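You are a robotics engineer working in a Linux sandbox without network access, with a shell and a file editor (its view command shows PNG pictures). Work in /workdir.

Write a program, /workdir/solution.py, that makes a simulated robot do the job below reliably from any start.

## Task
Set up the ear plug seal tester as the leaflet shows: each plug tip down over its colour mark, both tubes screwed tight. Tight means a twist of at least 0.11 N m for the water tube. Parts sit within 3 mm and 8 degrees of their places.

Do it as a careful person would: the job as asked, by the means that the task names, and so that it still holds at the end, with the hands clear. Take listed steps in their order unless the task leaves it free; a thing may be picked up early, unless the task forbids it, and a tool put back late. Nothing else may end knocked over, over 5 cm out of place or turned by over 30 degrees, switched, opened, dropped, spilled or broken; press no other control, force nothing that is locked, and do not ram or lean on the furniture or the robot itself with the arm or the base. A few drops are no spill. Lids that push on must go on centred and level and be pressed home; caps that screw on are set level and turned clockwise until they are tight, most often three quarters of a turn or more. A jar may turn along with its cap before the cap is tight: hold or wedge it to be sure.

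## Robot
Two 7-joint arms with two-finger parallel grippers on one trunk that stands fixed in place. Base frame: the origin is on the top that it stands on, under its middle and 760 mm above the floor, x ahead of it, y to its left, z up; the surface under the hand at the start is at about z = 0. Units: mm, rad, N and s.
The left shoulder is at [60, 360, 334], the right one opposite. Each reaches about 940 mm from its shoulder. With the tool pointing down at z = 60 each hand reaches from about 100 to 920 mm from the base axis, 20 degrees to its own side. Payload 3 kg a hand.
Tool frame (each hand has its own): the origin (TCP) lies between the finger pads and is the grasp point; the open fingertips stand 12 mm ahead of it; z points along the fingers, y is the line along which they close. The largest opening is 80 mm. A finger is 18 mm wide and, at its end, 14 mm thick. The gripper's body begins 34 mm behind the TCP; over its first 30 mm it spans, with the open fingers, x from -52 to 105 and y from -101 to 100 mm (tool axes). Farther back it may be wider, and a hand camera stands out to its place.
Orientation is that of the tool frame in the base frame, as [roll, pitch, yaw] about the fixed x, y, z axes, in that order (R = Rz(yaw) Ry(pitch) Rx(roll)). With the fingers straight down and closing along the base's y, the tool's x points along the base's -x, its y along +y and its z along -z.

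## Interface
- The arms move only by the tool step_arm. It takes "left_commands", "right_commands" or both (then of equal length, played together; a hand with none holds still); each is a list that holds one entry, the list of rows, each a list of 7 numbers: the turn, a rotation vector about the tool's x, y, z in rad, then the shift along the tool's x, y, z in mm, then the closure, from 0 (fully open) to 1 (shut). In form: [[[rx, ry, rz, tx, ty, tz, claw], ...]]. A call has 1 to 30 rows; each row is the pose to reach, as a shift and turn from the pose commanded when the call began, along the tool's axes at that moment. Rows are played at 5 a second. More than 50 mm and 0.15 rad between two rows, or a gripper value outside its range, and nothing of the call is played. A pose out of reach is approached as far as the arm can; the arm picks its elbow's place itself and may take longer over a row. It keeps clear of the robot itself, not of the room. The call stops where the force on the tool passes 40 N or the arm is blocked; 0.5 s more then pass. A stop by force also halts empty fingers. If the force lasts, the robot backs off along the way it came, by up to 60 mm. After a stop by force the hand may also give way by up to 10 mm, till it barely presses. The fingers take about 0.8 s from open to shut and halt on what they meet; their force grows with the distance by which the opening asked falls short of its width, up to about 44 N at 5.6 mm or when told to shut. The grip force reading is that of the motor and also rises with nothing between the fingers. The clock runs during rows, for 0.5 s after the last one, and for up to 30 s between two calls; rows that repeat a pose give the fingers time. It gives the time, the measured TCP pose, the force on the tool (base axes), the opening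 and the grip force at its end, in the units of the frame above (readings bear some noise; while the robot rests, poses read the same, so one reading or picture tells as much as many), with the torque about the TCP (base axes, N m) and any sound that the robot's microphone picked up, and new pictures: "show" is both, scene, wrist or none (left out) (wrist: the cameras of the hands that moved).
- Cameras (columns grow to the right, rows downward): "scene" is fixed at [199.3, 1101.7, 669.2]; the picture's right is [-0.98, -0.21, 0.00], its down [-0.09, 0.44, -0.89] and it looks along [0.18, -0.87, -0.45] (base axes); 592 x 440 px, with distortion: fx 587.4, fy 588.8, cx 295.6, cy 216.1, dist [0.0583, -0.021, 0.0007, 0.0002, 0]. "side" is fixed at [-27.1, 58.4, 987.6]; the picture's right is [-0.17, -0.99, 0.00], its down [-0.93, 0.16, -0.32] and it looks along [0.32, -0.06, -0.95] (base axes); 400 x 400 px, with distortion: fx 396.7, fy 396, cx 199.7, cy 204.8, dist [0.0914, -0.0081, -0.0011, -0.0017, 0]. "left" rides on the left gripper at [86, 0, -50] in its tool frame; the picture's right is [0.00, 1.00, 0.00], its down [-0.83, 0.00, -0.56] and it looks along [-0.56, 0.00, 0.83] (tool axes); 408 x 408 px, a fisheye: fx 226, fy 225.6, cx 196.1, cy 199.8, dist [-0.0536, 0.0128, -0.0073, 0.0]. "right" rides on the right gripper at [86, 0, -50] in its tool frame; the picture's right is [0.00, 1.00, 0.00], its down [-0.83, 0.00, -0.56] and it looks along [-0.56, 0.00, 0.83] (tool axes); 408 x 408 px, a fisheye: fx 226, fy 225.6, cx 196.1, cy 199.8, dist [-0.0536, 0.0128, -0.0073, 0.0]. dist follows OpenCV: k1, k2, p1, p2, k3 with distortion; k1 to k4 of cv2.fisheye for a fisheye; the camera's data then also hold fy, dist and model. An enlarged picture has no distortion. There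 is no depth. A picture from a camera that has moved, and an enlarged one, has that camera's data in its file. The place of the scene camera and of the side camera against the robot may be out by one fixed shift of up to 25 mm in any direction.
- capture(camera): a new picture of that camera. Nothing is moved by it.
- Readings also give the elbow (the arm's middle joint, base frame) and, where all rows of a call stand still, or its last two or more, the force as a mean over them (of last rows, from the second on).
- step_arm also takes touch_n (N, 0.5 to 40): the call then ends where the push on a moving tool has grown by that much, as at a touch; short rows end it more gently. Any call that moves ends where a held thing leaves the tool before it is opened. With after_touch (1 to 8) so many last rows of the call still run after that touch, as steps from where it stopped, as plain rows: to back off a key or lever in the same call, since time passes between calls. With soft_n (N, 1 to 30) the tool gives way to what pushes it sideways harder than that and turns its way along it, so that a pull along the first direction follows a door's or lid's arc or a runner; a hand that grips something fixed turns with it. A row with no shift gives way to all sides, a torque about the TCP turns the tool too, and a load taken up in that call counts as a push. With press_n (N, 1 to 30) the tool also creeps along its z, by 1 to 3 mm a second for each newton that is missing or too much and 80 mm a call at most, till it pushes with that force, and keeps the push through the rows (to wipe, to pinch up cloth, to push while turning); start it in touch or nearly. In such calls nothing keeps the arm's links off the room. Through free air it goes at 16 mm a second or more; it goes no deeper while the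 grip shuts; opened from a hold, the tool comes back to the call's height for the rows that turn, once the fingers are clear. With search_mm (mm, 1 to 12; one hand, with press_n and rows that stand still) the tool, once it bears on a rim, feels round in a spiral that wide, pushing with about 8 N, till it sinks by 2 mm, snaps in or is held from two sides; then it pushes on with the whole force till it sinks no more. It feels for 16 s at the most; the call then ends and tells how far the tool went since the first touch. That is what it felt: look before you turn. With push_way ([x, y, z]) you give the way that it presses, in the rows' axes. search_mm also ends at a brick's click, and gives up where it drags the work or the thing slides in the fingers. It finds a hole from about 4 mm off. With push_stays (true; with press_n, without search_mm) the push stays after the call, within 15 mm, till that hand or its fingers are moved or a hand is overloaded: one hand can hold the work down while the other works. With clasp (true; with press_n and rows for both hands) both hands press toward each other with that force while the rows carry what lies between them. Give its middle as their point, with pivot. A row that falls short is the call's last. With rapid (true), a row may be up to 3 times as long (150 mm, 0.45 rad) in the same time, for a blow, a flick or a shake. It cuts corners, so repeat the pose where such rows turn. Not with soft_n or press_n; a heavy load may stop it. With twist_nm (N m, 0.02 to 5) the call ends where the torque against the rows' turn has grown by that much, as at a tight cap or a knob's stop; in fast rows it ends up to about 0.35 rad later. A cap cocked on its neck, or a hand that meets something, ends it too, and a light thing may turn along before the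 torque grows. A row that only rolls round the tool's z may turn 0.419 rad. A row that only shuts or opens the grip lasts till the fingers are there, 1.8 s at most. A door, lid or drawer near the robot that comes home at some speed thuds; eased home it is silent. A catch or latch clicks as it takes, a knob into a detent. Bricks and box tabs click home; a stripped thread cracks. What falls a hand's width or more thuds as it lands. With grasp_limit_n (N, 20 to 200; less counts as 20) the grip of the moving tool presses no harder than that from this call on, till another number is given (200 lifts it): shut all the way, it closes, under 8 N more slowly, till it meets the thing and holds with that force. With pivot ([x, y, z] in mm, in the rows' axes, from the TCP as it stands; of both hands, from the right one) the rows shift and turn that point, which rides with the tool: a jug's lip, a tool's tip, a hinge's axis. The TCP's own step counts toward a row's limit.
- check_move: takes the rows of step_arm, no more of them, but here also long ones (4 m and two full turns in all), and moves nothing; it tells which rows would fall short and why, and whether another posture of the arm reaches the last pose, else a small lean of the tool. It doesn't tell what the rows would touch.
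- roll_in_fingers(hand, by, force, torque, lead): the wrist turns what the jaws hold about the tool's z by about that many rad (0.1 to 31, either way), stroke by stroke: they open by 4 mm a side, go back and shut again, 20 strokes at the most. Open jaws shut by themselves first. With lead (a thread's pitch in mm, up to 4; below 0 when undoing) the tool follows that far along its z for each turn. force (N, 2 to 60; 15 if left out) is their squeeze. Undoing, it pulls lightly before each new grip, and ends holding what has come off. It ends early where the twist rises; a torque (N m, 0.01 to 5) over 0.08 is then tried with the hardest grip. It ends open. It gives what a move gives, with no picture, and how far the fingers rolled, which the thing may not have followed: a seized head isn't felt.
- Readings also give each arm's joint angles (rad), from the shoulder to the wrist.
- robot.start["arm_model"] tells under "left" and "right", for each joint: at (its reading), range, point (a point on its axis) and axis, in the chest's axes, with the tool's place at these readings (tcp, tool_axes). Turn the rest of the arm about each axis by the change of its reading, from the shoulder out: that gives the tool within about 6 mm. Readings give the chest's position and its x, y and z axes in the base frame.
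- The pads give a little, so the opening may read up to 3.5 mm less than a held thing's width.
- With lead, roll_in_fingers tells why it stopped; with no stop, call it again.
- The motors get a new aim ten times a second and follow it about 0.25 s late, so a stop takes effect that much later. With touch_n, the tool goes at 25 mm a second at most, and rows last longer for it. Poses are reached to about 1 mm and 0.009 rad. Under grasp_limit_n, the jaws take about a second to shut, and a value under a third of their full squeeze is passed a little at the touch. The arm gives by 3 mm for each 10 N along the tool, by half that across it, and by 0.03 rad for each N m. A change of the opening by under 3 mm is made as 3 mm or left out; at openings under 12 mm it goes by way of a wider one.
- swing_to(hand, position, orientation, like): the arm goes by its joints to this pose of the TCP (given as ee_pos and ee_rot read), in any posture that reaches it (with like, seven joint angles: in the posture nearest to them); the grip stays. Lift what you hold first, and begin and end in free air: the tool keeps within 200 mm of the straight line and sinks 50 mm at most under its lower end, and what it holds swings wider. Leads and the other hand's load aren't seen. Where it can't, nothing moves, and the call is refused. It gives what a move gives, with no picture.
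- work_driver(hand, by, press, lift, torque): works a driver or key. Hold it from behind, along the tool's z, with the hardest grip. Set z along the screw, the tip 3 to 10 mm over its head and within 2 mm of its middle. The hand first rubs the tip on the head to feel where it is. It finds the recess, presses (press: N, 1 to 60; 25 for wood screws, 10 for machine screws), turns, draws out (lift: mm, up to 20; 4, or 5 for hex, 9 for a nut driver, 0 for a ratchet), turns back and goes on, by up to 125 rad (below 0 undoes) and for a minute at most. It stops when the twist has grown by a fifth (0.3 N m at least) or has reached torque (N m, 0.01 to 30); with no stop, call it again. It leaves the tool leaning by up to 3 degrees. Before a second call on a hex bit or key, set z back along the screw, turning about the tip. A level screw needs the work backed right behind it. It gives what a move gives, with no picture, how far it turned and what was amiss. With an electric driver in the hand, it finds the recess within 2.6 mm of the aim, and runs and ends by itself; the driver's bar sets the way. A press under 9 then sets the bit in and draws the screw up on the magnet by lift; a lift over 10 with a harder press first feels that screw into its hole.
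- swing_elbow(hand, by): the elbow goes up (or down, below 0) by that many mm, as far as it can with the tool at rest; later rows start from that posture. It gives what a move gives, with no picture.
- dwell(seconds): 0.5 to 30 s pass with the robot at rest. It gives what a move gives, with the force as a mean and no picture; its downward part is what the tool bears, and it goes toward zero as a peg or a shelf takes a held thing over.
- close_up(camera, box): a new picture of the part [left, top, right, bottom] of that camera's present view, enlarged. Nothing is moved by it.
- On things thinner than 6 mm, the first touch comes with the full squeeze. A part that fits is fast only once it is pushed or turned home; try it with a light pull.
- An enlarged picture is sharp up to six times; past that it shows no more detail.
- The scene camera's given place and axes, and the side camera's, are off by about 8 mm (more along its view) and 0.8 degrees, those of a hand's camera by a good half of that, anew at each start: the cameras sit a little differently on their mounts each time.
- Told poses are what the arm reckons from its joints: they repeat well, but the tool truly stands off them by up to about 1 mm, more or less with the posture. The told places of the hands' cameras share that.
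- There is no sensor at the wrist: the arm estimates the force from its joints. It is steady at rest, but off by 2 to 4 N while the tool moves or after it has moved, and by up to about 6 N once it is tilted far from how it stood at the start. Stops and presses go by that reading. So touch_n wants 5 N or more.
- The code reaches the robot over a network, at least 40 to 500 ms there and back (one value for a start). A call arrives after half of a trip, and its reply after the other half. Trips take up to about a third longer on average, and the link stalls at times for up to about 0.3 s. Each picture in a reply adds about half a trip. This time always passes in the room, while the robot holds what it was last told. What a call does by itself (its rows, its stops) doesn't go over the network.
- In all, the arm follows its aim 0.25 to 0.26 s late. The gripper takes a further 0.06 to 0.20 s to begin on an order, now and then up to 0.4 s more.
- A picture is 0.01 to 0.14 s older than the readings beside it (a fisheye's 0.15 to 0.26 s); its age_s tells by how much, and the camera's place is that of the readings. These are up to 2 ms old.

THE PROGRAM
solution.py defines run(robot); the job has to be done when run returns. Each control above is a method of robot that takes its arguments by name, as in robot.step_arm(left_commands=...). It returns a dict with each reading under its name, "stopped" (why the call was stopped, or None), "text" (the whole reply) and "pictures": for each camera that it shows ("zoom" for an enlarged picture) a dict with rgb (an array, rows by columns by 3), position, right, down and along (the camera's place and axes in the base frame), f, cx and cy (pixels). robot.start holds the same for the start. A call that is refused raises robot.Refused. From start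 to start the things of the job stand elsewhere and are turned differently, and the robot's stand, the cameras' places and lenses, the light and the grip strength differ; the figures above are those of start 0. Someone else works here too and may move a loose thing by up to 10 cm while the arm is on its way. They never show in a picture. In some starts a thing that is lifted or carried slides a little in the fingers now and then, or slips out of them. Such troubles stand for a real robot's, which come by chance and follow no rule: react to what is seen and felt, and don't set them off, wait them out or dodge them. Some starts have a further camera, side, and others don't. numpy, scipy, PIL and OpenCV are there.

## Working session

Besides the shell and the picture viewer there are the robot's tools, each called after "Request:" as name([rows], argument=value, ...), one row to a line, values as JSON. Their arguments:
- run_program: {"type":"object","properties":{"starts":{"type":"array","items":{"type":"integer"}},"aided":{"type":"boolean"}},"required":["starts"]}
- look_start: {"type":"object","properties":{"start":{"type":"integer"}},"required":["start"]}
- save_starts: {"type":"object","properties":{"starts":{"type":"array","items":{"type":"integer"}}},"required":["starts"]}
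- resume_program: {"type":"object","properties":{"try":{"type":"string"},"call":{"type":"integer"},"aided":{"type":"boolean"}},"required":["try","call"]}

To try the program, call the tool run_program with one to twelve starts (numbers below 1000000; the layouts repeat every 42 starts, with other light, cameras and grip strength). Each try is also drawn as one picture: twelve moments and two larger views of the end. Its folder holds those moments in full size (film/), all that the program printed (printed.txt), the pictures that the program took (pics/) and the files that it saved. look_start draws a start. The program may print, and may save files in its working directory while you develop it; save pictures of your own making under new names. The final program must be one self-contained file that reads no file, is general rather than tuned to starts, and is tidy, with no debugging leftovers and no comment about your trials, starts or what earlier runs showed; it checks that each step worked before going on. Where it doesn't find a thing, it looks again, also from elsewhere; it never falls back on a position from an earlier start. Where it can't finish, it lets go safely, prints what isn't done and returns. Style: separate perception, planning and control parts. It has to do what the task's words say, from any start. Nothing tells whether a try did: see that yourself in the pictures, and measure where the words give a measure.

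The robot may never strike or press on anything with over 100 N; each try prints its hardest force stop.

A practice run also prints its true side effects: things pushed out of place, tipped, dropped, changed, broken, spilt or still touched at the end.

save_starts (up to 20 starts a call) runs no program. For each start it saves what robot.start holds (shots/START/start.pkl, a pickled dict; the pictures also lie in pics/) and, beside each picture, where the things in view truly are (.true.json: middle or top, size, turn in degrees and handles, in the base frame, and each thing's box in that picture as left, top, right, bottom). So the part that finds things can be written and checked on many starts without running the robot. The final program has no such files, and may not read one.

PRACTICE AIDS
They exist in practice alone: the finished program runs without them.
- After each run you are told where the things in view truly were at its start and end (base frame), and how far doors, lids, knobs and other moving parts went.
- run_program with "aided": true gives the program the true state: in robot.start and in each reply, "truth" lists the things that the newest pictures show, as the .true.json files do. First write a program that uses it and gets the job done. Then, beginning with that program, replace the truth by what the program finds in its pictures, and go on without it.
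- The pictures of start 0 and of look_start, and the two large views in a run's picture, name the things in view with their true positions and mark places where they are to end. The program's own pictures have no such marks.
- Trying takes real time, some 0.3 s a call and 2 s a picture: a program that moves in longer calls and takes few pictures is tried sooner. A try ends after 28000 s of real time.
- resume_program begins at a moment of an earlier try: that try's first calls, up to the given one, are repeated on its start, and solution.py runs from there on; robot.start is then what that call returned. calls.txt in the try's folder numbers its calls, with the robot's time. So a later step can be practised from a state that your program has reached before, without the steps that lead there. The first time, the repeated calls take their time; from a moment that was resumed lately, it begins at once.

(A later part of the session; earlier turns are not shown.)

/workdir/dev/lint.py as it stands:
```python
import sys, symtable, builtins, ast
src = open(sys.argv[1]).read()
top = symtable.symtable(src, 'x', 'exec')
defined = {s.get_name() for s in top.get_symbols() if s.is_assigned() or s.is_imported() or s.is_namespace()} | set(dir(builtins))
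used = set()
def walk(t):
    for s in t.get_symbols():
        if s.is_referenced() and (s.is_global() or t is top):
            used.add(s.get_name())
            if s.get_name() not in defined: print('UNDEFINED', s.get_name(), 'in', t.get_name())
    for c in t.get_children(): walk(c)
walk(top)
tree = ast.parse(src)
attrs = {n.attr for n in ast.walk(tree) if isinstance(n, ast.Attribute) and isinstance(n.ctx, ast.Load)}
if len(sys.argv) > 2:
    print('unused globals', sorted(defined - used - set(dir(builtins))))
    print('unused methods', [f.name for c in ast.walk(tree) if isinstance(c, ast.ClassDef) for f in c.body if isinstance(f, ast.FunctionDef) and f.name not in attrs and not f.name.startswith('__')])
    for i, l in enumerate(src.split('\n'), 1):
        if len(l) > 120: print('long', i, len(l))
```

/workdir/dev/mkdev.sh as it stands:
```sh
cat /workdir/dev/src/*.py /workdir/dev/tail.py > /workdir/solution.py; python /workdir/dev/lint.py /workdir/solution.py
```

```bash
cd /workdir/dev && export OMP_NUM_THREADS=1 && sh mkdev.sh && wc -l src/*.py && cat src/70_job.py
```

```text
   99 src/00_head.py
   68 src/05_solid.py
  141 src/10_shapes.py
   22 src/15_seats.py
  306 src/20_edges.py
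  168 src/30_scene.py
  249 src/40_kin.py
  267 src/50_plan.py
  158 src/60_arm.py
  480 src/70_job.py
 1958 total


class Crew:
    """Moves the two arms about the scene, one at a time, while the other rests out of the way."""

    def __init__(self, robot):
        link = Link(robot)
        self.arms = [Arm(link, "left"), Arm(link, "right")]
        self.pedestals = [solid for arm in self.arms for solid in arm.chain.pedestal()]
        self.scene = Scene(shift([*BENCH_MIDDLE, BOARD_LEVEL]))

    def other(self, arm):
        return self.arms[arm is self.arms[0]]

    def space(self, arm, other_joints, solids, cramped=False):
        """What an arm keeps clear of; a cramped space does with smaller safety margins."""
        other = self.other(arm)
        hand = [solid.moved(other.chain.tool(other_joints)) for solid in other.body()]
        solids = [solid.padded(-cramped * min(solid.pad, 3)) for solid in solids]
        solids += [solid.padded(SELF_CLEARANCE - cramped * (8 if solid.rounded else 26)) for solid in self.pedestals]
        return Space(solids, other.chain.solids(other_joints) + hand)

    def admits(self, arm, pose, opening):
        """Close to its pedestals, the robot itself is asked whether it lets a hand take a pose."""
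        gap = Space(self.pedestals, floor=-np.inf).clearance(hand_solids(opening), pose[None], 40.0)[0]
        return gap > SELF_CLEARANCE + 5 or arm.can_reach(pose, opening)

    def router(self, arm):
        return Router(arm.chain, self.space(arm, self.other(arm).joints, self.scene.solids() + [CLUTTER]), arm.body())

    def clear(self, arm):
        """Lifts the hand, and what it holds, straight up out of the clutter."""
        top = raised(arm.pose, arm.body(), 0)
        if top[2, 3] > arm.pose[2, 3] + 4:
            arm.move(top)

    def withdraw(self, arm):
        """Frees a hand that may be among things, and takes it up out of the clutter."""
        if arm.closure == 1:
            arm.open(arm.gap + 12)
        if arm.pose[2, 3] < 180:
            arm.move(arm.pose @ shift(-45 * Z), pace=8)
        self.clear(arm)

    def swing(self, arm, goal, pose=None):
        """Swings to a posture leg by leg, with a new route where a leg is refused or ends in another posture."""
        self.clear(arm)
        barred = []
        for _ in range(6):
            route = self.router(arm).route(arm.joints, goal, barred)
            if route is None:
                break
            for index, leg in enumerate(zip(route, route[1:]), 2):
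                try:
                    if not arm.swing(leg[1], pose if index == len(route) else None):
                        raise Setback("the arm was stopped on its way")
                except Refusal:
                    barred.append(np.array(leg))
                    break
                if index == len(route):
                    return
                if np.abs(arm.joints - leg[1])[[1, 3, 4, 5]].max() > 0.3:
                    break
        raise Setback("the arm found no clear way")

    def park(self, arm):
        if norm(spot(arm.pose) - spot(arm.chain.tool(arm.rest))) > 20:
            self.swing(arm, arm.rest)

    def travel(self, arm, pose, like):
        """Brings the tool to rest at a pose over the clutter, in a posture like the one given."""
        self.park(self.other(arm))
        goal = arm.chain.follow(like, pose)
        if goal is None:
            goal, _ = self.router(arm).posture(pose, like)
        if goal is None:
            raise Setback("the arm does not reach")
        self.swing(arm, goal, pose)
        arm.move(pose)

    def view(self, arm, target, distance, yaw, tilt, aside):
        """Points an arm's camera at a target, from as near the given side as it can; returns whether it could."""
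        self.park(self.other(arm))
        router = self.router(arm)
        for change in (0, 0.25, -0.25, 0.5, -0.5):
            pose = viewpoint(target, distance, yaw + change, tilt, aside)
            posture, strain = router.posture(pose, arm.joints)
            if strain < 4 and router.space.clearance(router.body, pose[None])[0] > 15:
                self.travel(arm, pose, posture)
                return True
        return False


BENCH_MIDDLE = (280.0, 20.0)
STATIONS = [(20, 215, 0.0), (150, 150, -1.5), (-20, 40, -2.8), (170, 330, 1.2), (-40, -200, -1.5)]


class Scout:
    """Takes the hand cameras to where they can see, and keeps the scene up to date."""

    def __init__(self, crew):
        self.crew, self.refuted = crew, []

    def stations(self, arms):
        """Visits places from which a camera looks straight down; yields the arm and the point under it."""
        for (x, y, yaw), arm in itertools.product(STATIONS, arms):
            below = spot(self.crew.scene.bench, [x, y * arm.sign, -BOARD_LEVEL])
            if self.crew.view(arm, below, 380, yaw * arm.sign, 0.598, 0):
                yield arm, below

    def find_stand(self, arm):
        """A picture of the stand and its pose in it."""
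        for _ in self.stations([arm]):
            for offset in (0 * X, 140 * Y, -140 * Y, 120 * X):
                point = spot(self.crew.scene.stand) + offset
                picture = arm.look_round(point + 30 * Z, 135)
                stand = seek(STAND, shift(point) @ resting_poses(STAND), [picture], 90)
                if stand.score > 0.45 and Match(STAND, stand.pose, picture, 1).share > 0.8:
                    return picture, stand.pose
        raise Setback("the stand is nowhere to be seen")

    def calibrate(self, arm):
        """Measures the camera's mount from several views of the stand; returns the colours of the stand's marks."""
        sightings = [self.find_stand(arm)]
        for yaw, tilt in ((0, 0.1), (-1.3, 0.5), (-2.6, 0.35)):
            stand = Part(STAND, levelled(sightings[0][1], BOARD_LEVEL))
            if self.crew.view(arm, stand.middle, 230, yaw * arm.sign, tilt, 0.12):
                picture = arm.look_at(stand, 4)
                sightings.append((picture, seek(STAND, stand.pose[None], [picture], 15).pose))
        correction, pose = calibrate(sightings, BOARD_LEVEL)
        ratings = [rating(STAND, p.pose @ inverse(correction) @ inverse(p.pose) @ pose, p) for p, _ in sightings]
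        if len(ratings) < 3 or min(ratings) < 0.4:
            raise Setback("the views of the stand do not agree")
        arm.mount, self.crew.scene = arm.mount @ correction, Scene(pose)
        return mark_colours(*sightings[1])

    def confirm(self, arm, guess, blinds):
        """The part that an enlarged picture shows at a guess, rated lower if it is unlikely or was wrong before."""
        scene = self.crew.scene
        picture = arm.look_at(guess, 10, blinds)
        part = locate(guess, [picture], scene, 8)
        wrong = sum(p.shape is part.shape and norm(p.middle - part.middle) < 15 for p in self.refuted)
        part.score *= 0.8 ** wrong * credibility(part, picture, scene.tester() + scene.loose)
        return part

    def survey(self, shapes, known):
        """Looks the bench over, from more and more places, till it is sure of a part for each of the shapes."""
        scene = self.crew.scene
        scene.loose, doubtful, missing = list(known), [], list(shapes)
        stations = self.stations(sorted(self.crew.arms, key=lambda arm: arm.pose[2, 3]))
        while missing and (station := next(stations, None)):
            arm, below = station
            blinds = [solid for part in scene.tester()[1:] + scene.loose for solid in part.solids()]
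            blinds += scene.room + self.crew.pedestals
            tiles = [arm.look_round(below + [x, y, 0], 120, blinds) for x in (-165, 0, 165) for y in (-165, 0, 165)]
            for shape in (DECK, TUBE, CANAL, *PLUGS.values(), CUP):
                for guess in candidates(shape, tiles, scene)[:4] if shape in missing else []:
                    if shape not in missing or guess.score < 0.8 * FAINT:
                        break
                    part = self.confirm(arm, guess, blinds)
                    (scene.loose if part.is_sure else doubtful).append(part)
                    if part.is_sure:
                        missing.remove(shape)
                        for hiding in [blinds] + [tile.blinds for tile in tiles]:
                            hiding += part.solids()
        for part in sorted(doubtful, key=lambda part: -part.score):
            apart = all(norm(part.middle - other.middle) > 20 for other in scene.loose)
            if part.shape in missing and part.score > FAINT and apart:
                missing.remove(part.shape)
                scene.loose.append(part)

    def look_again(self, arm, part, earlier):
        """A loose part, measured anew from where the hand is, and the pictures taken of it so far."""
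        scene = self.crew.scene
        pictures = earlier + [arm.look_at(part, 10, scene.room + blinds_of(scene.tester() + scene.loose))]
        found = locate(part, pictures, scene, 12)
        if found.score < 0.77 * part.shape.sure:
            self.refuted.append(part)
            raise Setback(f"the {part.shape.name} is no longer where it was")
        return found, pictures

    def look_in_hand(self, arm):
        part = arm.load()
        found = locate_held(part, arm.look_at(part, 7, blinds_of(self.crew.scene.tester())), arm.pose)
        if found.score < FAINT:
            raise Setback(f"the {part.shape.name} sits in the fingers in an unknown way")
        arm.held = Part(part.shape, inverse(arm.pose) @ found.pose)

    def look_at_tester(self, arm, seat=None, reach=8.0):
        """Measures where the tester is, past what may be at a seat; returns whether it was seen."""
        scene = self.crew.scene
        mark = [part for part in scene.tester() if not part.shape.is_round][-1]
        over = [part for part in scene.tester() if part.middle[2] > mark.middle[2]]
        blinds = blinds_of(over + ([arm.load()] if arm.held else [scene.seated(seat)]))
        poses = turn(Z, np.arange(-reach, reach + 1, 4) / 90, mark.middle) @ mark.pose
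        pictures = [arm.look_at(mark, reach / 2, blinds)]
        found = likeliest([best_fit(mark.shape, [mark.pose], pictures, doubt=LEVEL),
                           seek(mark.shape, poses, pictures, reach, doubt=LEVEL)])
        if found.is_sure:
            scene.stand = levelled(found.pose @ inverse(mark.pose) @ scene.stand, BOARD_LEVEL)
        return found.is_sure

    def look_at_seat(self, arm, seat):
        """The part that is seen at a seat."""
        part = self.crew.scene.seated(seat)
        others = [other for other in self.crew.scene.tester() if norm(other.middle - part.middle) > 1]
        return locate_seated(part, arm.look_at(part, 9, blinds_of(others)))

    def inspect(self, seat):
        """Finds the tester again, from high up if it has been moved, and returns the part seen at a seat."""
        scene = self.crew.scene
        arm = min(self.crew.arms, key=lambda arm: arm.pose[2, 3])
        for _ in itertools.chain([None], (self.look_at_tester(arm, seat, 120) for _ in self.stations([arm]))):
            if self.crew.view(arm, scene.seated(seat).middle, 220, 0, 0.1, 0) and self.look_at_tester(arm, seat):
                return self.look_at_seat(arm, seat)
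        raise Setback("the tester is nowhere to be seen")


def blinds_of(parts):
    return [solid.moved(part.pose) for part in parts for solid in part.shape.opaque]


class Fitter:
    """Takes the parts one by one and fits them to the tester."""

    def __init__(self, robot):
        self.crew = Crew(robot)
        self.scout, self.shunned, self.trying = Scout(self.crew), [], None
        self.seats = leaflet_steps(PLUGS)

    @property
    def scene(self):
        return self.crew.scene

    def open_seats(self):
        return [seat for seat in self.seats if seat not in self.scene.filled]

    def planner(self, arm, part, cramped):
        space = self.crew.space(arm, self.crew.other(arm).rest, self.scene.solids(but=part), cramped)
        return Planner(part, arm.chain, arm.joints, space, self.shunned, functools.partial(self.crew.admits, arm))

    def plan(self, parts, seat, arms):
        """The arm, the part and the plan that bring a part nearer to a seat most easily."""
        best, limit = None, 36
        for cramped in (False, True):
            planners = {(arm, part): self.planner(arm, part, cramped) for arm in arms for part in parts}
            tiers = [(price, goals, part) for part in parts for price, goals in goal_tiers(part, seat, self.scene)]
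            for price, goals, part in sorted(tiers, key=lambda tier: tier[0]):
                goals = list(goals) if price < limit else []
                for arm in arms:
                    if plan := planners[arm, part].plan(goals, price, limit):
                        best, limit = (arm, part, plan), plan.cost
            if best:
                return best
        raise Setback(f"no {seat.shape.name} was found within reach")

    def feel_to(self, arm, pose):
        """Goes to a pose that should be in free air, ready to stop at a touch."""
        free = arm.move(pose, pace=5, touch_n=7)
        if norm(spot(arm.pose) - spot(pose)) > 2.5:
            raise Setback("the arm fell short" if free else "the hand touched something on its way")

    def close_in(self, arm, part, seat, plan):
        """Brings the open fingers round a part, measuring it and planning anew on the way."""
        for _ in range(4):
            self.trying = plan.pick.pose
            self.crew.clear(arm)
            arm.open(plan.pick.opening)
            self.crew.travel(arm, raised(plan.pick.near, arm.body(), 45), plan.pick.joints)
            seen, pictures = self.scout.look_again(arm, part, [])
            self.feel_to(arm, shift(seen.middle - part.middle) @ plan.pick.near)
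            part, _ = self.scout.look_again(arm, seen, pictures)
            plan = self.plan([part], seat, [arm])[2]
            if is_close(arm.pose, plan.pick.near, 20, 0.3):
                arm.open(plan.pick.opening)
                arm.move(plan.pick.near)
                self.feel_to(arm, plan.pick.pose)
                return plan
        raise Setback(f"the {part.shape.name} does not keep still")

    def take(self, arm, shape, plan):
        if not arm.shut(plan.grip.width, 200 if shape in (DECK, TUBE) else 30):
            raise Setback(f"the fingers missed the {shape.name}")
        arm.hold(Part(shape, plan.pick.pose @ inverse(plan.grip.pose)))

    def carry(self, arm, plan, height):
        """Brings the held part to a height over its goal, and returns that goal as it is seen from there."""
        self.trying, is_deck = plan.place.pose, arm.held.shape is DECK
        offset = inverse(self.scene.stand) @ plan.goal
        arm.rise(12, pace=6)
        top = raised(shift(height * Z) @ plan.place.pose, arm.body(), 25)
        self.crew.travel(arm, top @ shift(70 * is_deck * Y), plan.place.joints)
        if plan.on_tester and not self.scout.look_at_tester(arm):
            raise Setback("the tester is not where it was")
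        hover = shift(height * Z) @ self.aim(arm, self.scene.stand @ offset)
        arm.move(shift(max((top - hover)[2, 3], 5) * Z) @ hover)
        self.feel_to(arm, hover)
        if plan.on_tester and not is_deck:
            self.scout.look_at_tester(arm)
        return self.scene.stand @ offset

    def aim(self, arm, goal):
        """The tool pose that puts the part at its goal; for an upright one, by how it is seen to sit in the fingers."""
        if goal[2, 2] > 0.5:
            self.scout.look_in_hand(arm)
        end = over_goal(goal, arm.held, arm.pose)
        if Space(self.scene.solids()).clearance(hand_solids(arm.gap), end[None])[0] < -2:
            raise Setback(f"the {arm.held.shape.name} has shifted too far in the fingers")
        return end

    def lower(self, arm, goal, height):
        """Lines the held part up at a height over its goal and lowers it till it touches."""
        end = self.aim(arm, goal)
        arm.move(shift(height * Z) @ end)
        arm.move(shift(-2 * Z) @ end, pace=2, touch_n=6)

    def press_in(self, arm, seat, goal, **options):
        """Presses the held part down, harder if it sticks half way in; returns how far over its goal it stays."""
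        short = (arm.press(seat.force, **options) @ arm.held.pose - goal)[2, 3]
        for force in (seat.force + 6, seat.force + 14):
            if seat.thread + 1.5 < short < seat.depth - 4:
                short = (arm.press(force) @ arm.held.pose - goal)[2, 3]
        return short

    def insert(self, arm, seat, goal):
        """Lowers the held part into its seat, and feels for the opening if it keeps missing it."""
        for search in ({}, {}, {"search_mm": 3}, {"search_mm": 5}):
            self.lower(arm, goal, seat.depth + 3)
            short = self.press_in(arm, seat, goal, **search)
            if short < seat.thread + 2.3:
                return
            arm.rise(seat.depth + 6 - short, pace=5)
        raise Setback(f"the {seat.shape.name} does not go into its place")

    def screw_tight(self, arm, goal):
        """Turns a water tube down its thread, stroke by stroke, till the twist tells that it is tight."""
        bottom = (goal @ inverse(arm.held.pose))[2, 3]
        screw = np.array([0, 0, 1, 0, 0, THREAD_PITCH / (2 * np.pi)])
        for _ in range(8):
            arm.open(44)
            back = arm.roll_range()[0]
            for _ in range(2):
                arm.play(np.outer(np.arange(1, 9) / 16, [0, 0, back, 0, 0, 0]))
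            upright = swing(arm.pose[:3, 2], -Z, spot(arm.pose)) @ arm.pose
            arm.move(shift((spot(goal) - spot(upright)) * (X + Y)) @ upright)
            if not arm.shut(34, 200):
                raise Setback("the water tube is not on its neck")
            free = arm.play(np.outer(np.linspace(0, arm.roll_range()[1], 21)[1:], screw), twist_nm=TIGHT)
            if not free and arm.roll_range()[1] > 0.3:
                free = arm.play(np.outer(np.linspace(0, 0.3, 13)[1:], screw), twist_nm=TIGHT)
                if not free and arm.pose[2, 3] < bottom + 2:
                    self.last_twist(arm)
                    return
        raise Setback("the water tube does not get tight")

    def last_twist(self, arm):
        """Turns a little further and lets go; returns the twist that the tube bore, from the drop in torque."""
        arm.play(np.outer([1, 2, 3, 4, 5, 5, 5], [0, 0, 0.02, 0, 0, 0]))
        loaded = arm.reading("torque")[2]
        arm.open(44)
        return loaded - arm.reading("torque")[2]

    def let_go(self, arm, approach):
        """Opens the fingers, at first only so far that a lying part comes to rest between them, and draws back."""
        if arm.held and arm.load().axis[2] < 0.5:
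            arm.open(arm.gap + 4.5)
            arm.command("dwell", seconds=2.5)
        arm.open(approach.opening)
        arm.move(arm.pose @ shift(-approach.back * Z), pace=8)

    def put_back(self, arm, pick):
        self.crew.travel(arm, raised(pick.pose, arm.body(), 45), pick.joints)
        if arm.move(shift(20 * Z) @ pick.pose, pace=5, touch_n=6):
            arm.move(shift(-3 * Z) @ pick.pose, pace=2, touch_n=6)
        self.let_go(arm, pick)

    def stage(self, arm, seat, plan):
        depth = seat.depth * plan.on_tester
        goal = self.carry(arm, plan, depth + 10)
        self.lower(arm, goal, depth + 5)
        self.let_go(arm, plan.place)
        self.scene.loose.append(Part(seat.shape, goal))
        if goal[2, 2] < 0.5:
            self.scene.awkward.append(drum(15, (0, 15), spot(plan.pick.pose)[:2]))

    def install(self, arm, seat, plan):
        goal = plan.goal
        if seat.shape not in (CANAL, TUBE) or not is_entered(arm.load(), seat, goal):
            goal = self.carry(arm, plan, seat.depth + 10)
            self.insert(arm, seat, goal)
        else:
            self.press_in(arm, seat, goal)
        if seat.thread:
            self.screw_tight(arm, goal)
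        self.let_go(arm, plan.place)
        self.scout.look_at_tester(arm, seat)
        if not is_home(self.scout.look_at_seat(arm, seat), self.scene.seated(seat).pose):
            raise Setback(f"the {seat.shape.name} does not sit right")
        self.scene.filled.append(seat)
        self.shunned = []

    def transfer(self, seat):
        """Moves one part: onto its seat if it can be gripped for that, else to where it can."""
        parts = [part for part in self.scene.loose if part.shape is seat.shape]
        at_seat = [part for part in parts if norm(part.middle - self.scene.seated(seat).middle) < 30]
        arm, part, plan = self.plan(at_seat or parts, seat, self.crew.arms)
        self.scene.loose.remove(part)
        plan = self.close_in(arm, part, seat, plan)
        self.take(arm, seat.shape, plan)
        try:
            (self.install if plan.final else self.stage)(arm, seat, plan)
        finally:
            if arm.held:
                self.put_back(arm, plan.pick)

    def take_stock(self):
        """Frees the hands, then finds the tester and the parts that are still to be fitted."""
        for arm in self.crew.arms:
            self.crew.withdraw(arm)
        fresh = [arm for arm in self.crew.arms if arm.mount is MOUNT]
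        for arm in fresh:
            self.seats = leaflet_steps(self.scout.calibrate(arm))
        askew = [] if fresh else self.check_seats()
        missing = [seat.shape for seat in self.open_seats()]
        for part in askew:
            missing.remove(part.shape)
        self.scout.survey(missing, askew)

    def check_seats(self):
        """Looks at the seat filled last and at the next one; returns the parts that are there but not home."""
        filled, askew = self.scene.filled, []
        for seat in filled[-1:] + self.open_seats()[:1]:
            part = self.scout.inspect(seat)
            home = is_home(part, self.scene.seated(seat).pose)
            if seat in filled and not home:
                filled.remove(seat)
            elif seat not in filled and home and not seat.thread:
                filled.append(seat)
            if seat not in filled and part.is_sure:
                askew.append(part)
        return askew

    def work(self):
        """Fills the seats in their order, and takes stock anew after each setback."""
        for arm in self.crew.arms:
            arm.rise(max(0, 380 - arm.pose[2, 3]), pace=40)
        known, tries = False, collections.Counter()
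        while self.open_seats() and tries[len(self.scene.filled)] < MOST_TRIES:
            tries[len(self.scene.filled)] += 1
            try:
                self.trying = None
                if not known:
                    self.take_stock()
                known = True
                self.transfer(self.open_seats()[0])
            except Setback as setback:
                print(f"Setback: {setback}.")
                known = False
                self.shunned += [] if self.trying is None else [self.trying]

    def finish(self):
        for arm in sorted(self.crew.arms, key=lambda arm: arm.pose[2, 3]):
            try:
                self.crew.withdraw(arm)
                self.crew.park(arm)
            except Setback as setback:
                print(f"The {arm.side} arm is not at rest: {setback}.")
        undone = ", ".join(seat.shape.name for seat in self.open_seats())
        print(f"Not fitted: {undone}." if undone else "The tester is set up.")


TIGHT, MOST_TRIES = 0.2, 16


def run(robot):
    fitter = Fitter(robot)
    try:
        fitter.work()
    finally:
        fitter.finish()
```

```bash
cd /workdir/dev && cat src/60_arm.py && cat tail.py
```

```text
# ======================================================================================
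# Control
# ======================================================================================

class Setback(Exception):
    """A step has not worked out."""


class Refusal(Setback):
    """The robot has refused a call, and nothing has moved."""


class Link:
    """The connection to the robot, and its latest readings."""

    def __init__(self, robot):
        self.robot, self.readings = robot, dict(robot.start)

    def call(self, control, **arguments):
        try:
            reply = getattr(self.robot, control)(**arguments)
        except self.robot.Refused as refusal:
            raise Refusal(f"{control} was refused: {refusal}") from refusal
        self.readings.update({name: value for name, value in reply.items() if value is not None})
        return reply


class Arm:
    """One arm with its gripper and camera. What it holds is kept as a part posed in the tool frame."""

    def __init__(self, link, side):
        start = link.robot.start
        self.link, self.side, self.sign = link, side, 1 if side == "left" else -1
        self.chain = Chain(start["arm_model"][side], shift(start["chest position"]))
        self.lens, self.mount = start["pictures"][side], MOUNT
        self.closure, self.held, self.held_gap = 0.0, None, 0.0
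        postures = self.chain.postures(shift([300, 390 * self.sign, 580]) @ DOWN)
        self.rest = postures[self.chain.strain(postures).argmin()]

    def reading(self, name):
        return np.array(self.link.readings[f"{self.side}_{name}"], float)

    @property
    def pose(self):
        return from_step([*Rotation.from_euler("xyz", self.reading("ee_rot")).as_rotvec(), *self.reading("ee_pos")])

    @property
    def joints(self):
        return self.reading("joint angles")

    @property
    def gap(self):
        return float(self.reading("finger_gap"))

    def body(self):
        return hand_solids(self.gap) + (self.held.solids() if self.held else [])

    def load(self):
        """The held part, posed in the base frame."""
        return Part(self.held.shape, self.pose @ self.held.pose)

    def command(self, control, **arguments):
        """Whether a call ran to its end without being stopped."""
        stopped = self.link.call(control, **arguments)["stopped"]
        if self.held and self.gap < 0.5 * self.held_gap:
            name, self.held = self.held.shape.name, None
            raise Setback(f"the {name} slipped out of the fingers")
        return not stopped

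    def rows(self, steps, closure):
        return {f"{self.side}_commands": [[[*map(float, step), float(closure)] for step in steps]]}

    def play(self, steps, **options):
        return self.command("step_arm", **self.rows(steps, self.closure), **options)

    def can_reach(self, pose, gap):
        """Whether the robot knows of a posture for a pose."""
        rows = self.rows([to_step(inverse(self.pose) @ pose)], 1 - gap / 80)
        return "no clear posture" not in self.link.call("check_move", **rows)["text"]

    def trace(self, poses):
        """Goes through poses that lie close together; returns whether it got there without a stop."""
        for stretch in np.array_split(poses, 1 + len(poses) // 25):
            steps = [to_step(inverse(self.pose) @ pose) for pose in stretch]
            if "fall short" in self.link.call("check_move", **self.rows(steps, self.closure))["text"]:
                raise Refusal("the arm would fall short")
            if not self.play(steps):
                return False
        return True

    def move(self, pose, pace=20.0, **options):
        """Goes straight to a pose, so many mm a row; returns whether it got there without a stop."""
        step = to_step(inverse(self.pose) @ pose)
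        count = int(np.clip(np.ceil(max(norm(step[:3]) / 0.1, norm(step[3:]) / pace)), 1, 28))
        return self.play(np.outer(np.r_[1:count + 1, count, count] / count, step), **options)

    def rise(self, height, **options):
        return self.move(shift(height * Z) @ self.pose, **options)

    def swing(self, joints, pose=None):
        """Goes by the joints to a posture; where the robot will not, the tool is led along the same path."""
        pose = self.chain.tool(joints) if pose is None else pose
        try:
            return self.command("swing_to", hand=self.side, position=spot(pose).tolist(), like=joints.tolist(),
                                orientation=Rotation.from_matrix(pose[:3, :3]).as_euler("xyz").tolist())
        except Refusal:
            path = np.linspace(self.joints, joints, 2 + int(norm(joints - self.joints) / 0.04))
            return self.trace(np.r_[self.chain.tool(path[1:]), pose[None]])

    def roll_range(self):
        """How far the tool can roll about its z from where it is: back (below 0) and on."""
        sense = np.sign(self.chain.axes[6] @ self.chain.tool_at[:3, 2])
        return np.sort(sense * (self.chain.limits[6] - self.joints[6])) + [0.15, -0.2]

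    def open(self, gap):
        self.closure, self.held = float(np.clip(1 - gap / 80, 0, 1)), None
        self.play(np.zeros((2, 6)))

    def shut(self, width, force):
        """Closes the fingers; returns whether they have met a thing of the given width."""
        self.closure = 1.0
        self.play(np.zeros((2, 6)), grasp_limit_n=force)
        return abs(self.gap + 1.2 - width) < 2.6

    def hold(self, part):
        self.held, self.held_gap = Part(part.shape, inverse(self.pose) @ part.pose), self.gap

    def press(self, force, rows=8, **options):
        """Pushes straight down with a force, then takes the load off again; returns the pose under load."""
        self.play(np.zeros((rows, 6)), press_n=force, push_way=(-self.pose[2, :3]).tolist(), **options)
        loaded = self.pose
        self.rise(0.3 * np.clip(self.reading("wrist_force")[2] - 1, 0, force))
        return loaded

    def look(self, points, blinds=()):
        """An enlarged picture that takes in the given points."""
        tool, lens = self.pose, self.lens
        x, y, z = apply(inverse(tool @ self.mount), points).T
        angle = np.arctan2(np.hypot(x, y), z)
        radius = angle * np.polyval([*lens["dist"][::-1], 1], np.minimum(angle, 1.3) ** 2)
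        uv = unit(np.c_[x, y]) * radius[:, None] * [lens["f"], lens["fy"]] + [lens["cx"], lens["cy"]]
        size = np.array(lens["rgb"].shape[1::-1])
        uv = np.clip(uv, 0, size)
        half = np.maximum(np.ptp(uv, axis=0) / 2, size / 12)
        centre = np.clip((uv.min(0) + uv.max(0)) / 2, half, size - half)
        box = np.r_[centre - half, centre + half].round().astype(int).tolist()
        zoom = self.link.call("close_up", camera=self.side, box=box)["pictures"]["zoom"]
        own = [solid.moved(tool) for solid in hand_solids(self.gap)[:5]]
        return Picture(zoom["rgb"], tool @ self.mount, zoom["f"], (zoom["cx"], zoom["cy"]), own + list(blinds))

    def look_round(self, point, radius, blinds=()):
        return self.look(point + radius * heading(around(4)), blinds)

    def look_at(self, part, margin, blinds=()):
        surface = part.surface()
        return self.look(surface + margin * unit(surface - part.middle) + margin / 2 * np.sign(surface - part.middle), blinds)


# ---------------- dev logging ----------------
import pickle, time, traceback
np.set_printoptions(precision=1, suppress=True, linewidth=200)
LOG, LINES, STATE = [], [], {'t': 0, 'truth': []}
TN = {'drip cup': 'drip cup', 'ear canal': 'model ear canal', 'yellow plug': 'test ear plug', 'black plug': 'test ear plug', 'deck': 'tester deck', 'water tube': 'water tube', 'stand': 'tester stand'}
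def say(*a): LINES.append('%d %.0f ' % (STATE.get('n', 0), STATE['t']) + ' '.join(str(x) for x in a))
def desc(p):
    s = '%s %s t%.0f r%.2f' % (p.shape.name, p.middle, np.degrees(angle_between(p.axis, Z)), p.score)
    T = [t for t in STATE['truth'] if t['name'] == TN[p.shape.name]]
    if T:
        t = min(T, key=lambda t: norm(p.middle - t['centre'])); s += ' | err %s t%d' % (p.middle - t['centre'], t['tilt']) + (' y%d' % t['yaw']) * (p.shape is TUBE)
    return s + ' #%d' % (len(LOG) - 1)
def wrap(owner, name, after):
    f = owner[name] if isinstance(owner, dict) else getattr(owner, name)
    def g(*a, **k):
        t0 = time.process_time(); r = f(*a, **k); after(r, time.process_time() - t0, *a, **k); return r
    if isinstance(owner, dict): owner[name] = g
    else: setattr(owner, name, g)
def _call(r, dt, self, control, **k):
    STATE['n'] = STATE.get('n', 0) + 1; STATE['t'] = self.readings['t']
    if r.get('truth'): STATE['truth'] = r['truth']
    if control == 'check_move': return say('CHECK', r['text'][-170:].replace('\n', ' '))
    side = k.get('hand') or ('left' if 'left_commands' in k else 'right')
    opts = {n: v for n, v in k.items() if n in ('touch_n', 'press_n', 'search_mm', 'twist_nm', 'grasp_limit_n')}
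    extra = [l.replace('the force on the tool changed by as much as was asked', 'TOUCH').replace(' (right hand)', '').replace(' (left hand)', '').split('; the commanded')[0][:110] for l in r['text'].split('\n') if not l.startswith(('t:', 'left_', 'right_', 'chest', 'head', 'stops so far')) and 'joints allow' not in l] if control != 'close_up' else []
    if extra or set(opts) - {'touch_n'} or opts.get('touch_n') == 6:
        say('  ', control[:5], side[0], opts, *[r[side + '_' + n] for n in ('ee_pos', 'wrist_force', 'torque', 'finger_gap')], 'q7 %.2f' % r[side + '_joint angles'][6], extra)
wrap(Link, 'call', _call)
def _look(r, dt, self, *a, **k):
    LOG.append(dict(rgb=cv2.imencode('.png', r.rgb)[1], pose=r.pose, f=r.focal, c=r.centre, blinds=[(b.pose, b.half, b.rounded) for b in r.blinds], tool=self.pose, truth=STATE['truth'], side=self.side, fits=[], call=STATE['n']))
    r.index = len(LOG) - 1
wrap(Arm, 'look', _look)
def noter(tag, arg):
    def f(r, dt, *a, **k):
        pics = a[arg] if isinstance(a[arg], list) else [a[arg]]
        LOG[pics[-1].index]['fits'].append((tag, r.shape.name, r.pose, r.score, a[0].pose, [p.index for p in pics], [p.pose for p in [Part(STAND, STATE['crew'].scene.bench)]])); say(tag, desc(r))
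    return f
wrap(globals(), 'locate', noter('loc', 1)); wrap(globals(), 'locate_held', noter('held', 1)); wrap(globals(), 'locate_seated', noter('seat', 1))
def _seek(r, dt, shape, poses, pics, *a, **k): STATE['seek'] = r
wrap(globals(), 'seek', _seek)
def _tester(r, dt, self, *a, **k):
    p = STATE['seek']; LOG[-1]['fits'].append(('tester', p.shape.name, p.pose, p.score, None, [len(LOG) - 1], None)); say('tester', desc(p), 'yaw %.1f' % np.degrees(to_step(self.crew.scene.stand)[2]))
wrap(Scout, 'look_at_tester', _tester)
wrap(Crew, '__init__', lambda r, dt, self, robot: STATE.update(crew=self))
wrap(Scout, 'calibrate', lambda r, dt, self, arm: say('cal', arm.side, r, spot(self.crew.scene.stand)))
wrap(Scout, 'survey', lambda r, dt, self, shapes, known: say('SURVEY %d/%d cpu %.0f' % (len(self.crew.scene.loose), len(shapes), dt)))
wrap(Fitter, 'plan', lambda r, dt, *a: say('PLAN', r[0].side, r[1].shape.name, 'final' if r[2].final else spot(r[2].goal), 'lean %.0f' % np.degrees(np.arctan2(-r[2].grip.pose[0, 2], -r[2].grip.pose[2, 2])), spot(r[2].grip.pose), 'open %.0f cost %.1f/%.1f cpu %.0f' % (r[2].pick.opening, r[2].pick.cost, r[2].cost, dt)))
_sw = Arm.swing
def _swing(self, joints, pose=None):
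    q0 = self.joints; o = STATE['crew'].other(self).joints
    try: r = _sw(self, joints, pose)
    except Refusal: say('REFUSED', self.side, q0.round(2).tolist(), joints.round(2).tolist(), o.round(2).tolist()); SW.append((self.side, q0, joints, o, None)); raise
    SW.append((self.side, q0, joints, o, self.joints))
    if np.abs(self.joints - joints)[[1, 3, 4, 5, 6]].max() > 0.3: say('QDIFF', joints.round(2).tolist(), self.joints.round(2).tolist())
    return r
Arm.swing = _swing; SW = []
wrap(Router, 'route', lambda r, dt, self, a, b, *k: r is None and (say('NOROUTE', a.round(2).tolist(), b.round(2).tolist(), self.link_clearance(np.array([a, b])), self.space.clearance(self.body, self.chain.tool(np.array([a, b]))))))
def _screw(r, dt, self, arm):
    say('TWISTED', arm.side, '%.2f' % r); print('twist %.2f' % r)
wrap(Fitter, 'last_twist', _screw)
_init = Setback.__init__
Setback.__init__ = lambda self, *a: (_init(self, *a), say('SETBACK', *a))[0]
_run = run
def run(robot):
    w = time.time()
    try: _run(robot)
    except Exception: say(traceback.format_exc()); print(traceback.format_exc()[-600:])
    finally:
        print('t %.0f wall %.0f pics %d' % (STATE['t'], time.time() - w, len(LOG)))
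        open('log.txt', 'w').write('\n'.join(LINES) + '\n'); pickle.dump(SW, open('sw.pkl', 'wb')); pickle.dump(LOG, open('log.pkl', 'wb'))
```

```bash
cd /workdir/dev && export OMP_NUM_THREADS=1 && ls -d ../tries/* 2>/dev/null | tail -30; ls ..; cat lg.py | head -30
```

```text
__pycache__
dev
pics
runs
shots
solution.py
start0
tmp
import sys,re,glob
run=sys.argv[1]; a=int(sys.argv[2]) if len(sys.argv)>2 else 0; b=int(sys.argv[3]) if len(sys.argv)>3 else 10**9; pat=sys.argv[4] if len(sys.argv)>4 else ''
for f in sorted(glob.glob(f'/workdir/runs/{run}/log.txt')):
    L=open(f).read().split('\n'); out=[]
    for l in L:
        if ' SURVEY ' in l and pat!='all':
            while out and ' loc ' in out[-1]: out.pop()
        out.append(l)
    print('==',f.split('/')[-2])
    for l in out:
        m=re.match(r'\d+',l)
        if m and not a<=int(m.group())<=b: continue
        if pat and pat!='all' and not re.search(pat,l): continue
        l=re.sub(r"[',{}]",'',l); l=re.sub(r' +',' ',l).replace('[ ','[').replace(' ]',']').replace(' []','').replace('step_ ','').replace('stopped in ','').replace('the torque grew by the amount asked','TWIST').replace('grasp_limit_n','grip').replace('water ','').replace('drip ','').replace('ear canal','canal')
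        if l: print(l[:200])
```

```bash
cd /workdir/dev && export OMP_NUM_THREADS=1 && ls ../runs | tail -22; python lg.py '*t112' 0 9999 'twist|TWIST|tester' | tail -50
```

```text
016_start87
016_start89
016_start94
016_start96
016_start97
017_start1
018_start117
018_start86
018_start88
018_start95
019_start108
019_start112
019_start113
019_start120
019_start121
019_start128
019_start129
019_start90
019_start92
019_start98
020_start98
021_start98
162 192 tester stand [297.1 2.2 47.] t0 r0.65 | err [3.1 2.2 -0.] t0 #81 yaw 0.1
217 244 tester stand [298.1 0.3 47.] t0 r0.70 | err [4.1 0.3 -0.] t0 #117 yaw 0.3
221 250 tester stand [297.7 0.3 46.9] t0 r0.57 | err [3.7 0.3 -0.1] t0 #119 yaw 0.2
229 260 tester stand [298. 0.5 47.] t0 r0.61 | err [4. 0.5 -0.] t0 #121 yaw 0.2
297 382 tester stand [297.2 0.4 47.] t0 r0.65 | err [3.2 0.4 0.] t0 #131 yaw 0.1
301 388 tester stand [297.4 0.4 46.9] t0 r0.57 | err [3.4 0.4 -0.1] t0 #133 yaw 0.2
309 397 tester stand [297.5 0.4 47.] t0 r0.63 | err [3.5 0.4 -0.] t0 #135 yaw 0.1
327 427 tester stand [296.8 0.9 47.] t0 r0.50 | err [2.8 0.9 -0.] t0 #139 yaw 0.2
338 441 tester stand [297.2 1.7 46.9] t0 r0.78 | err [3.2 1.7 -0.1] t0 #142 yaw 0.4
349 456 tester deck [296.7 2.5 76.8] t0 r0.61 | err [-0.3 1.5 -0.2] t0 #146 yaw -0.2
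353 459 tester deck [296.9 2.8 76.8] t0 r0.62 | err [-0.1 1.8 -0.2] t0 #148 yaw -0.1
399 497 tester deck [296.2 1.4 76.7] t0 r0.49 | err [-0.8 0.4 -0.3] t0 #177 yaw -0.0
403 501 tester deck [295.9 1.1 76.8] t0 r0.44 | err [-1.1 0.1 -0.2] t0 #179 yaw -0.0
411 512 tester deck [295.7 0.9 76.8] t0 r0.47 | err [-1.3 -0.1 -0.2] t0 #181 yaw 0.1
427 534 tester deck [296.4 1.8 76.9] t0 r0.64 | err [-0.6 0.8 -0.1] t0 #185 yaw 0.0
431 538 tester deck [296.4 1.5 76.8] t0 r0.56 | err [-0.6 0.5 -0.2] t0 #187 yaw 0.0
439 549 tester deck [296.5 0.6 76.8] t0 r0.54 | err [-0.5 0.6 -0.2] t0 #189 yaw -0.1
455 575 tester deck [296.7 0.9 76.9] t0 r0.53 | err [-0.3 0.9 -0.1] t0 #193 yaw 0.2
459 579 tester deck [296.2 0.7 76.9] t0 r0.49 | err [-0.8 0.7 -0.1] t0 #195 yaw 0.2
467 590 tester deck [296.5 0.9 76.9] t0 r0.52 | err [-0.5 0.9 -0.1] t0 #197 yaw 0.2
478 606 tester deck [296.8 0.7 76.9] t0 r0.57 | err [-0.2 0.7 -0.1] t0 #201 yaw 0.1
482 609 tester deck [296.6 0.5 76.9] t0 r0.63 | err [-0.4 0.5 -0.1] t0 #203 yaw -0.1
513 630 tester deck [297.3 2.5 76.9] t0 r0.61 | err [0.3 2.5 -0.1] t0 #227 yaw 0.1
517 633 tester deck [297.1 2.5 77.] t0 r0.65 | err [0.1 2.5 -0.] t0 #229 yaw 0.1
548 668 tester deck [296.2 0.3 76.9] t0 r0.53 | err [-0.8 0.3 -0.1] t0 #245 yaw 0.1
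552 672 tester deck [296.1 0.2 76.9] t0 r0.51 | err [-0.9 0.2 -0.1] t0 #247 yaw -0.0
572 700 tester deck [296.7 1.1 76.9] t0 r0.61 | err [-0.3 1.1 -0.1] t0 #251 yaw -0.0
576 704 tester deck [296.8 1.4 76.8] t0 r0.61 | err [-0.2 1.4 -0.2] t0 #253 yaw -0.0
584 715 tester deck [297.2 1.1 76.8] t0 r0.60 | err [0.2 1.1 -0.2] t0 #255 yaw -0.0
600 738 tester deck [297.6 1. 76.9] t0 r0.61 | err [0.6 1. -0.1] t0 #259 yaw 0.0
604 742 tester deck [297.3 1.1 76.9] t0 r0.61 | err [0.3 1.1 -0.1] t0 #261 yaw 0.0
615 765 l twist_nm: 0.2 [296.9 34.7 142.4] [0.6 -0.9 2.2] [0.16 -0.12 -0.05] 33.1 q7 -3.44
621 779 l twist_nm: 0.2 [296.9 34.5 140.2] [1.1 0.8 2.2] [-0.11 -0.04 0.15] 33.5 q7 -3.44
627 790 l twist_nm: 0.2 [297.8 34.3 139.6] [1.6 0.8 1.4] [-0.02 -0.03 0.0] 33.5 q7 -1.24 [row 14: TWIST]
628 793 l twist_nm: 0.2 [297.7 34.4 139.5] [1.5 -0.3 0.8] [-0.03 0.19 0.05] 33.5 q7 -1.54
634 803 l twist_nm: 0.2 [297.2 34.3 139.6] [0.9 -0.1 1.9] [0.19 0.21 0.0] 33.5 q7 1.15 [row 5: TWIST]
635 806 l twist_nm: 0.2 [297.3 34.2 139.5] [1.0 -0.5 2.1] [0.1 0.02 -0.12] 33.5 q7 0.85
641 818 l twist_nm: 0.2 [297.0 35.5 138.2] [0.8 2.7 0.8] [-0.12 0.13 -0.1] 33.1 q7 -1.95 [row 16: TWIST]
642 820 l twist_nm: 0.2 [297.4 35.2 138.3] [1.2 0.8 1.5] [-0.01 0.41 -0.06] 33.1 q7 -2.09 [row 8: TWIST]
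644 824 TWISTED left 0.63
647 826 tester deck [293.9 2.8 76.9] t0 r0.56 | err [-0.1 0.8 -0.1] t0 #263 yaw -5.8
663 850 tester deck [293.9 1.9 76.9] t0 r0.57 | err [-0.1 -0.1 -0.1] t0 #267 yaw -5.8
667 853 tester deck [293.9 2.4 76.9] t0 r0.56 | err [-0.1 0.4 -0.1] t0 #269 yaw -5.7
678 876 l twist_nm: 0.2 [290.2 -31.8 142.7] [1.5 -0.5 2.4] [0.16 0.2 -0.09] 33.1 q7 -3.43
684 889 l twist_nm: 0.2 [290.6 -31.7 140.6] [-1.8 0.9 1.5] [-0.04 -0.05 -0.05] 32.8 q7 -3.41
690 904 l twist_nm: 0.2 [290.2 -31.6 139.2] [0.9 -0.1 0.9] [0.08 0.12 -0.02] 33.1 q7 -3.41
696 914 l twist_nm: 0.2 [290.6 -31.9 139.1] [0.6 -1.8 3.4] [0.18 -0.17 0.11] 32.8 q7 -0.96 [row 13: TWIST]
697 918 l twist_nm: 0.2 [290.1 -31.9 139.1] [0.6 0.7 2.2] [-0.11 0.03 -0.02] 33.1 q7 -1.21 [row 12: TWIST]
699 922 TWISTED left 0.58
702 924 tester deck [294.5 1.2 76.9] t0 r0.50 | err [-0.5 0.2 -0.1] t0 #271 yaw -7.6
```

```bash
cd /workdir/dev && export OMP_NUM_THREADS=1 && grep -l roll_in ../runs/*/calls.txt; grep -h -i "roll" ../runs/*/printed.txt | cut -c1-300 | head -20; python lg.py '01[89]*' 0 9999 'TWIST' | cut -c1-140
```

```text
../runs/009_start1/calls.txt
../runs/010_start1/calls.txt
t=132.7 None p=[297.  -33.9 142.2] err=[ 0.  0. -0. -0.  0.  0.] F=[-0.1  1.  -1.2] T=[-0.1   0.06  0.06] gap=51.5 gf=0.0 ['fingers rolled: 6.301', 'strokes: 4'] [([297.0, -34.0, 118.0], 20.0, 0), ([308.0, -297.0, 46.0], 110.0, 0)]
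t=163.1 None p=[296.1 -34.5 139.9] err=[ 0. -0.  0. -0.  0.  0.] F=[-1.   0.7  1.1] T=[ 0.03 -0.09  0.1 ] gap=51.5 gf=0.0 ['fingers rolled: 6.301', 'strokes: 4'] [([297.0, -34.0, 116.0], 18.0, 0), ([308.0, -297.0, 46.0], 110.0, 0)]
t=201.6 the twist at the wrist rose to the torque asked for p=[296.5 -35.4 137.7] err=[ 0.  0. -0.  0.  0.  0.] F=[-1.2 -0.2  0.2] T=[ 0.14 -0.13 -0.06] gap=51.8 gf=0.0 ['fingers rolled: 5.655', 'strokes: 5', 'stopped: the twist at the wrist rose to the torque asked for'] [([297.0, -34.0, 114.0], 24
t=158.4 p=[296.9 -34.  137.4] e=[ 0. -0.  0.] F=[ 0.8 -0.3  0.1] T=[0.14 0.14 0.02] gap=51.5 gf=0.1 ['fingers rolled: 0.035', 'strokes: 2', 'stopped: the twist at the wrist rose to the torque asked for'] [[297, -34, 114, 19, 0], [308, -297, 46, 110, 0]]
t=172.0 p=[296.7 -33.9 137.4] e=[-0. -0.  0.] F=[-1.5  0.2  1.6] T=[ 0.16 -0.16  0.03] gap=51.5 gf=0.0 ['fingers rolled: 0.192', 'strokes: 2', 'stopped: the twist at the wrist rose to the torque asked for'] [[297, -34, 114, 20, 0], [308, -297, 46, 110, 0]]
== 018_start117
== 018_start86
== 018_start88
== 018_start95
== 019_start108
409 649 TWISTED left 0.60
559 882 TWISTED right 0.33
== 019_start112
644 824 TWISTED left 0.63
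699 922 TWISTED left 0.58
== 019_start113
== 019_start120
== 019_start121
== 019_start128
== 019_start129
1139 1400 TWISTED left 0.63
1202 1517 TWISTED left 0.18
== 019_start90
498 770 TWISTED left 0.33
565 896 TWISTED left 0.17
== 019_start92
== 019_start98
```

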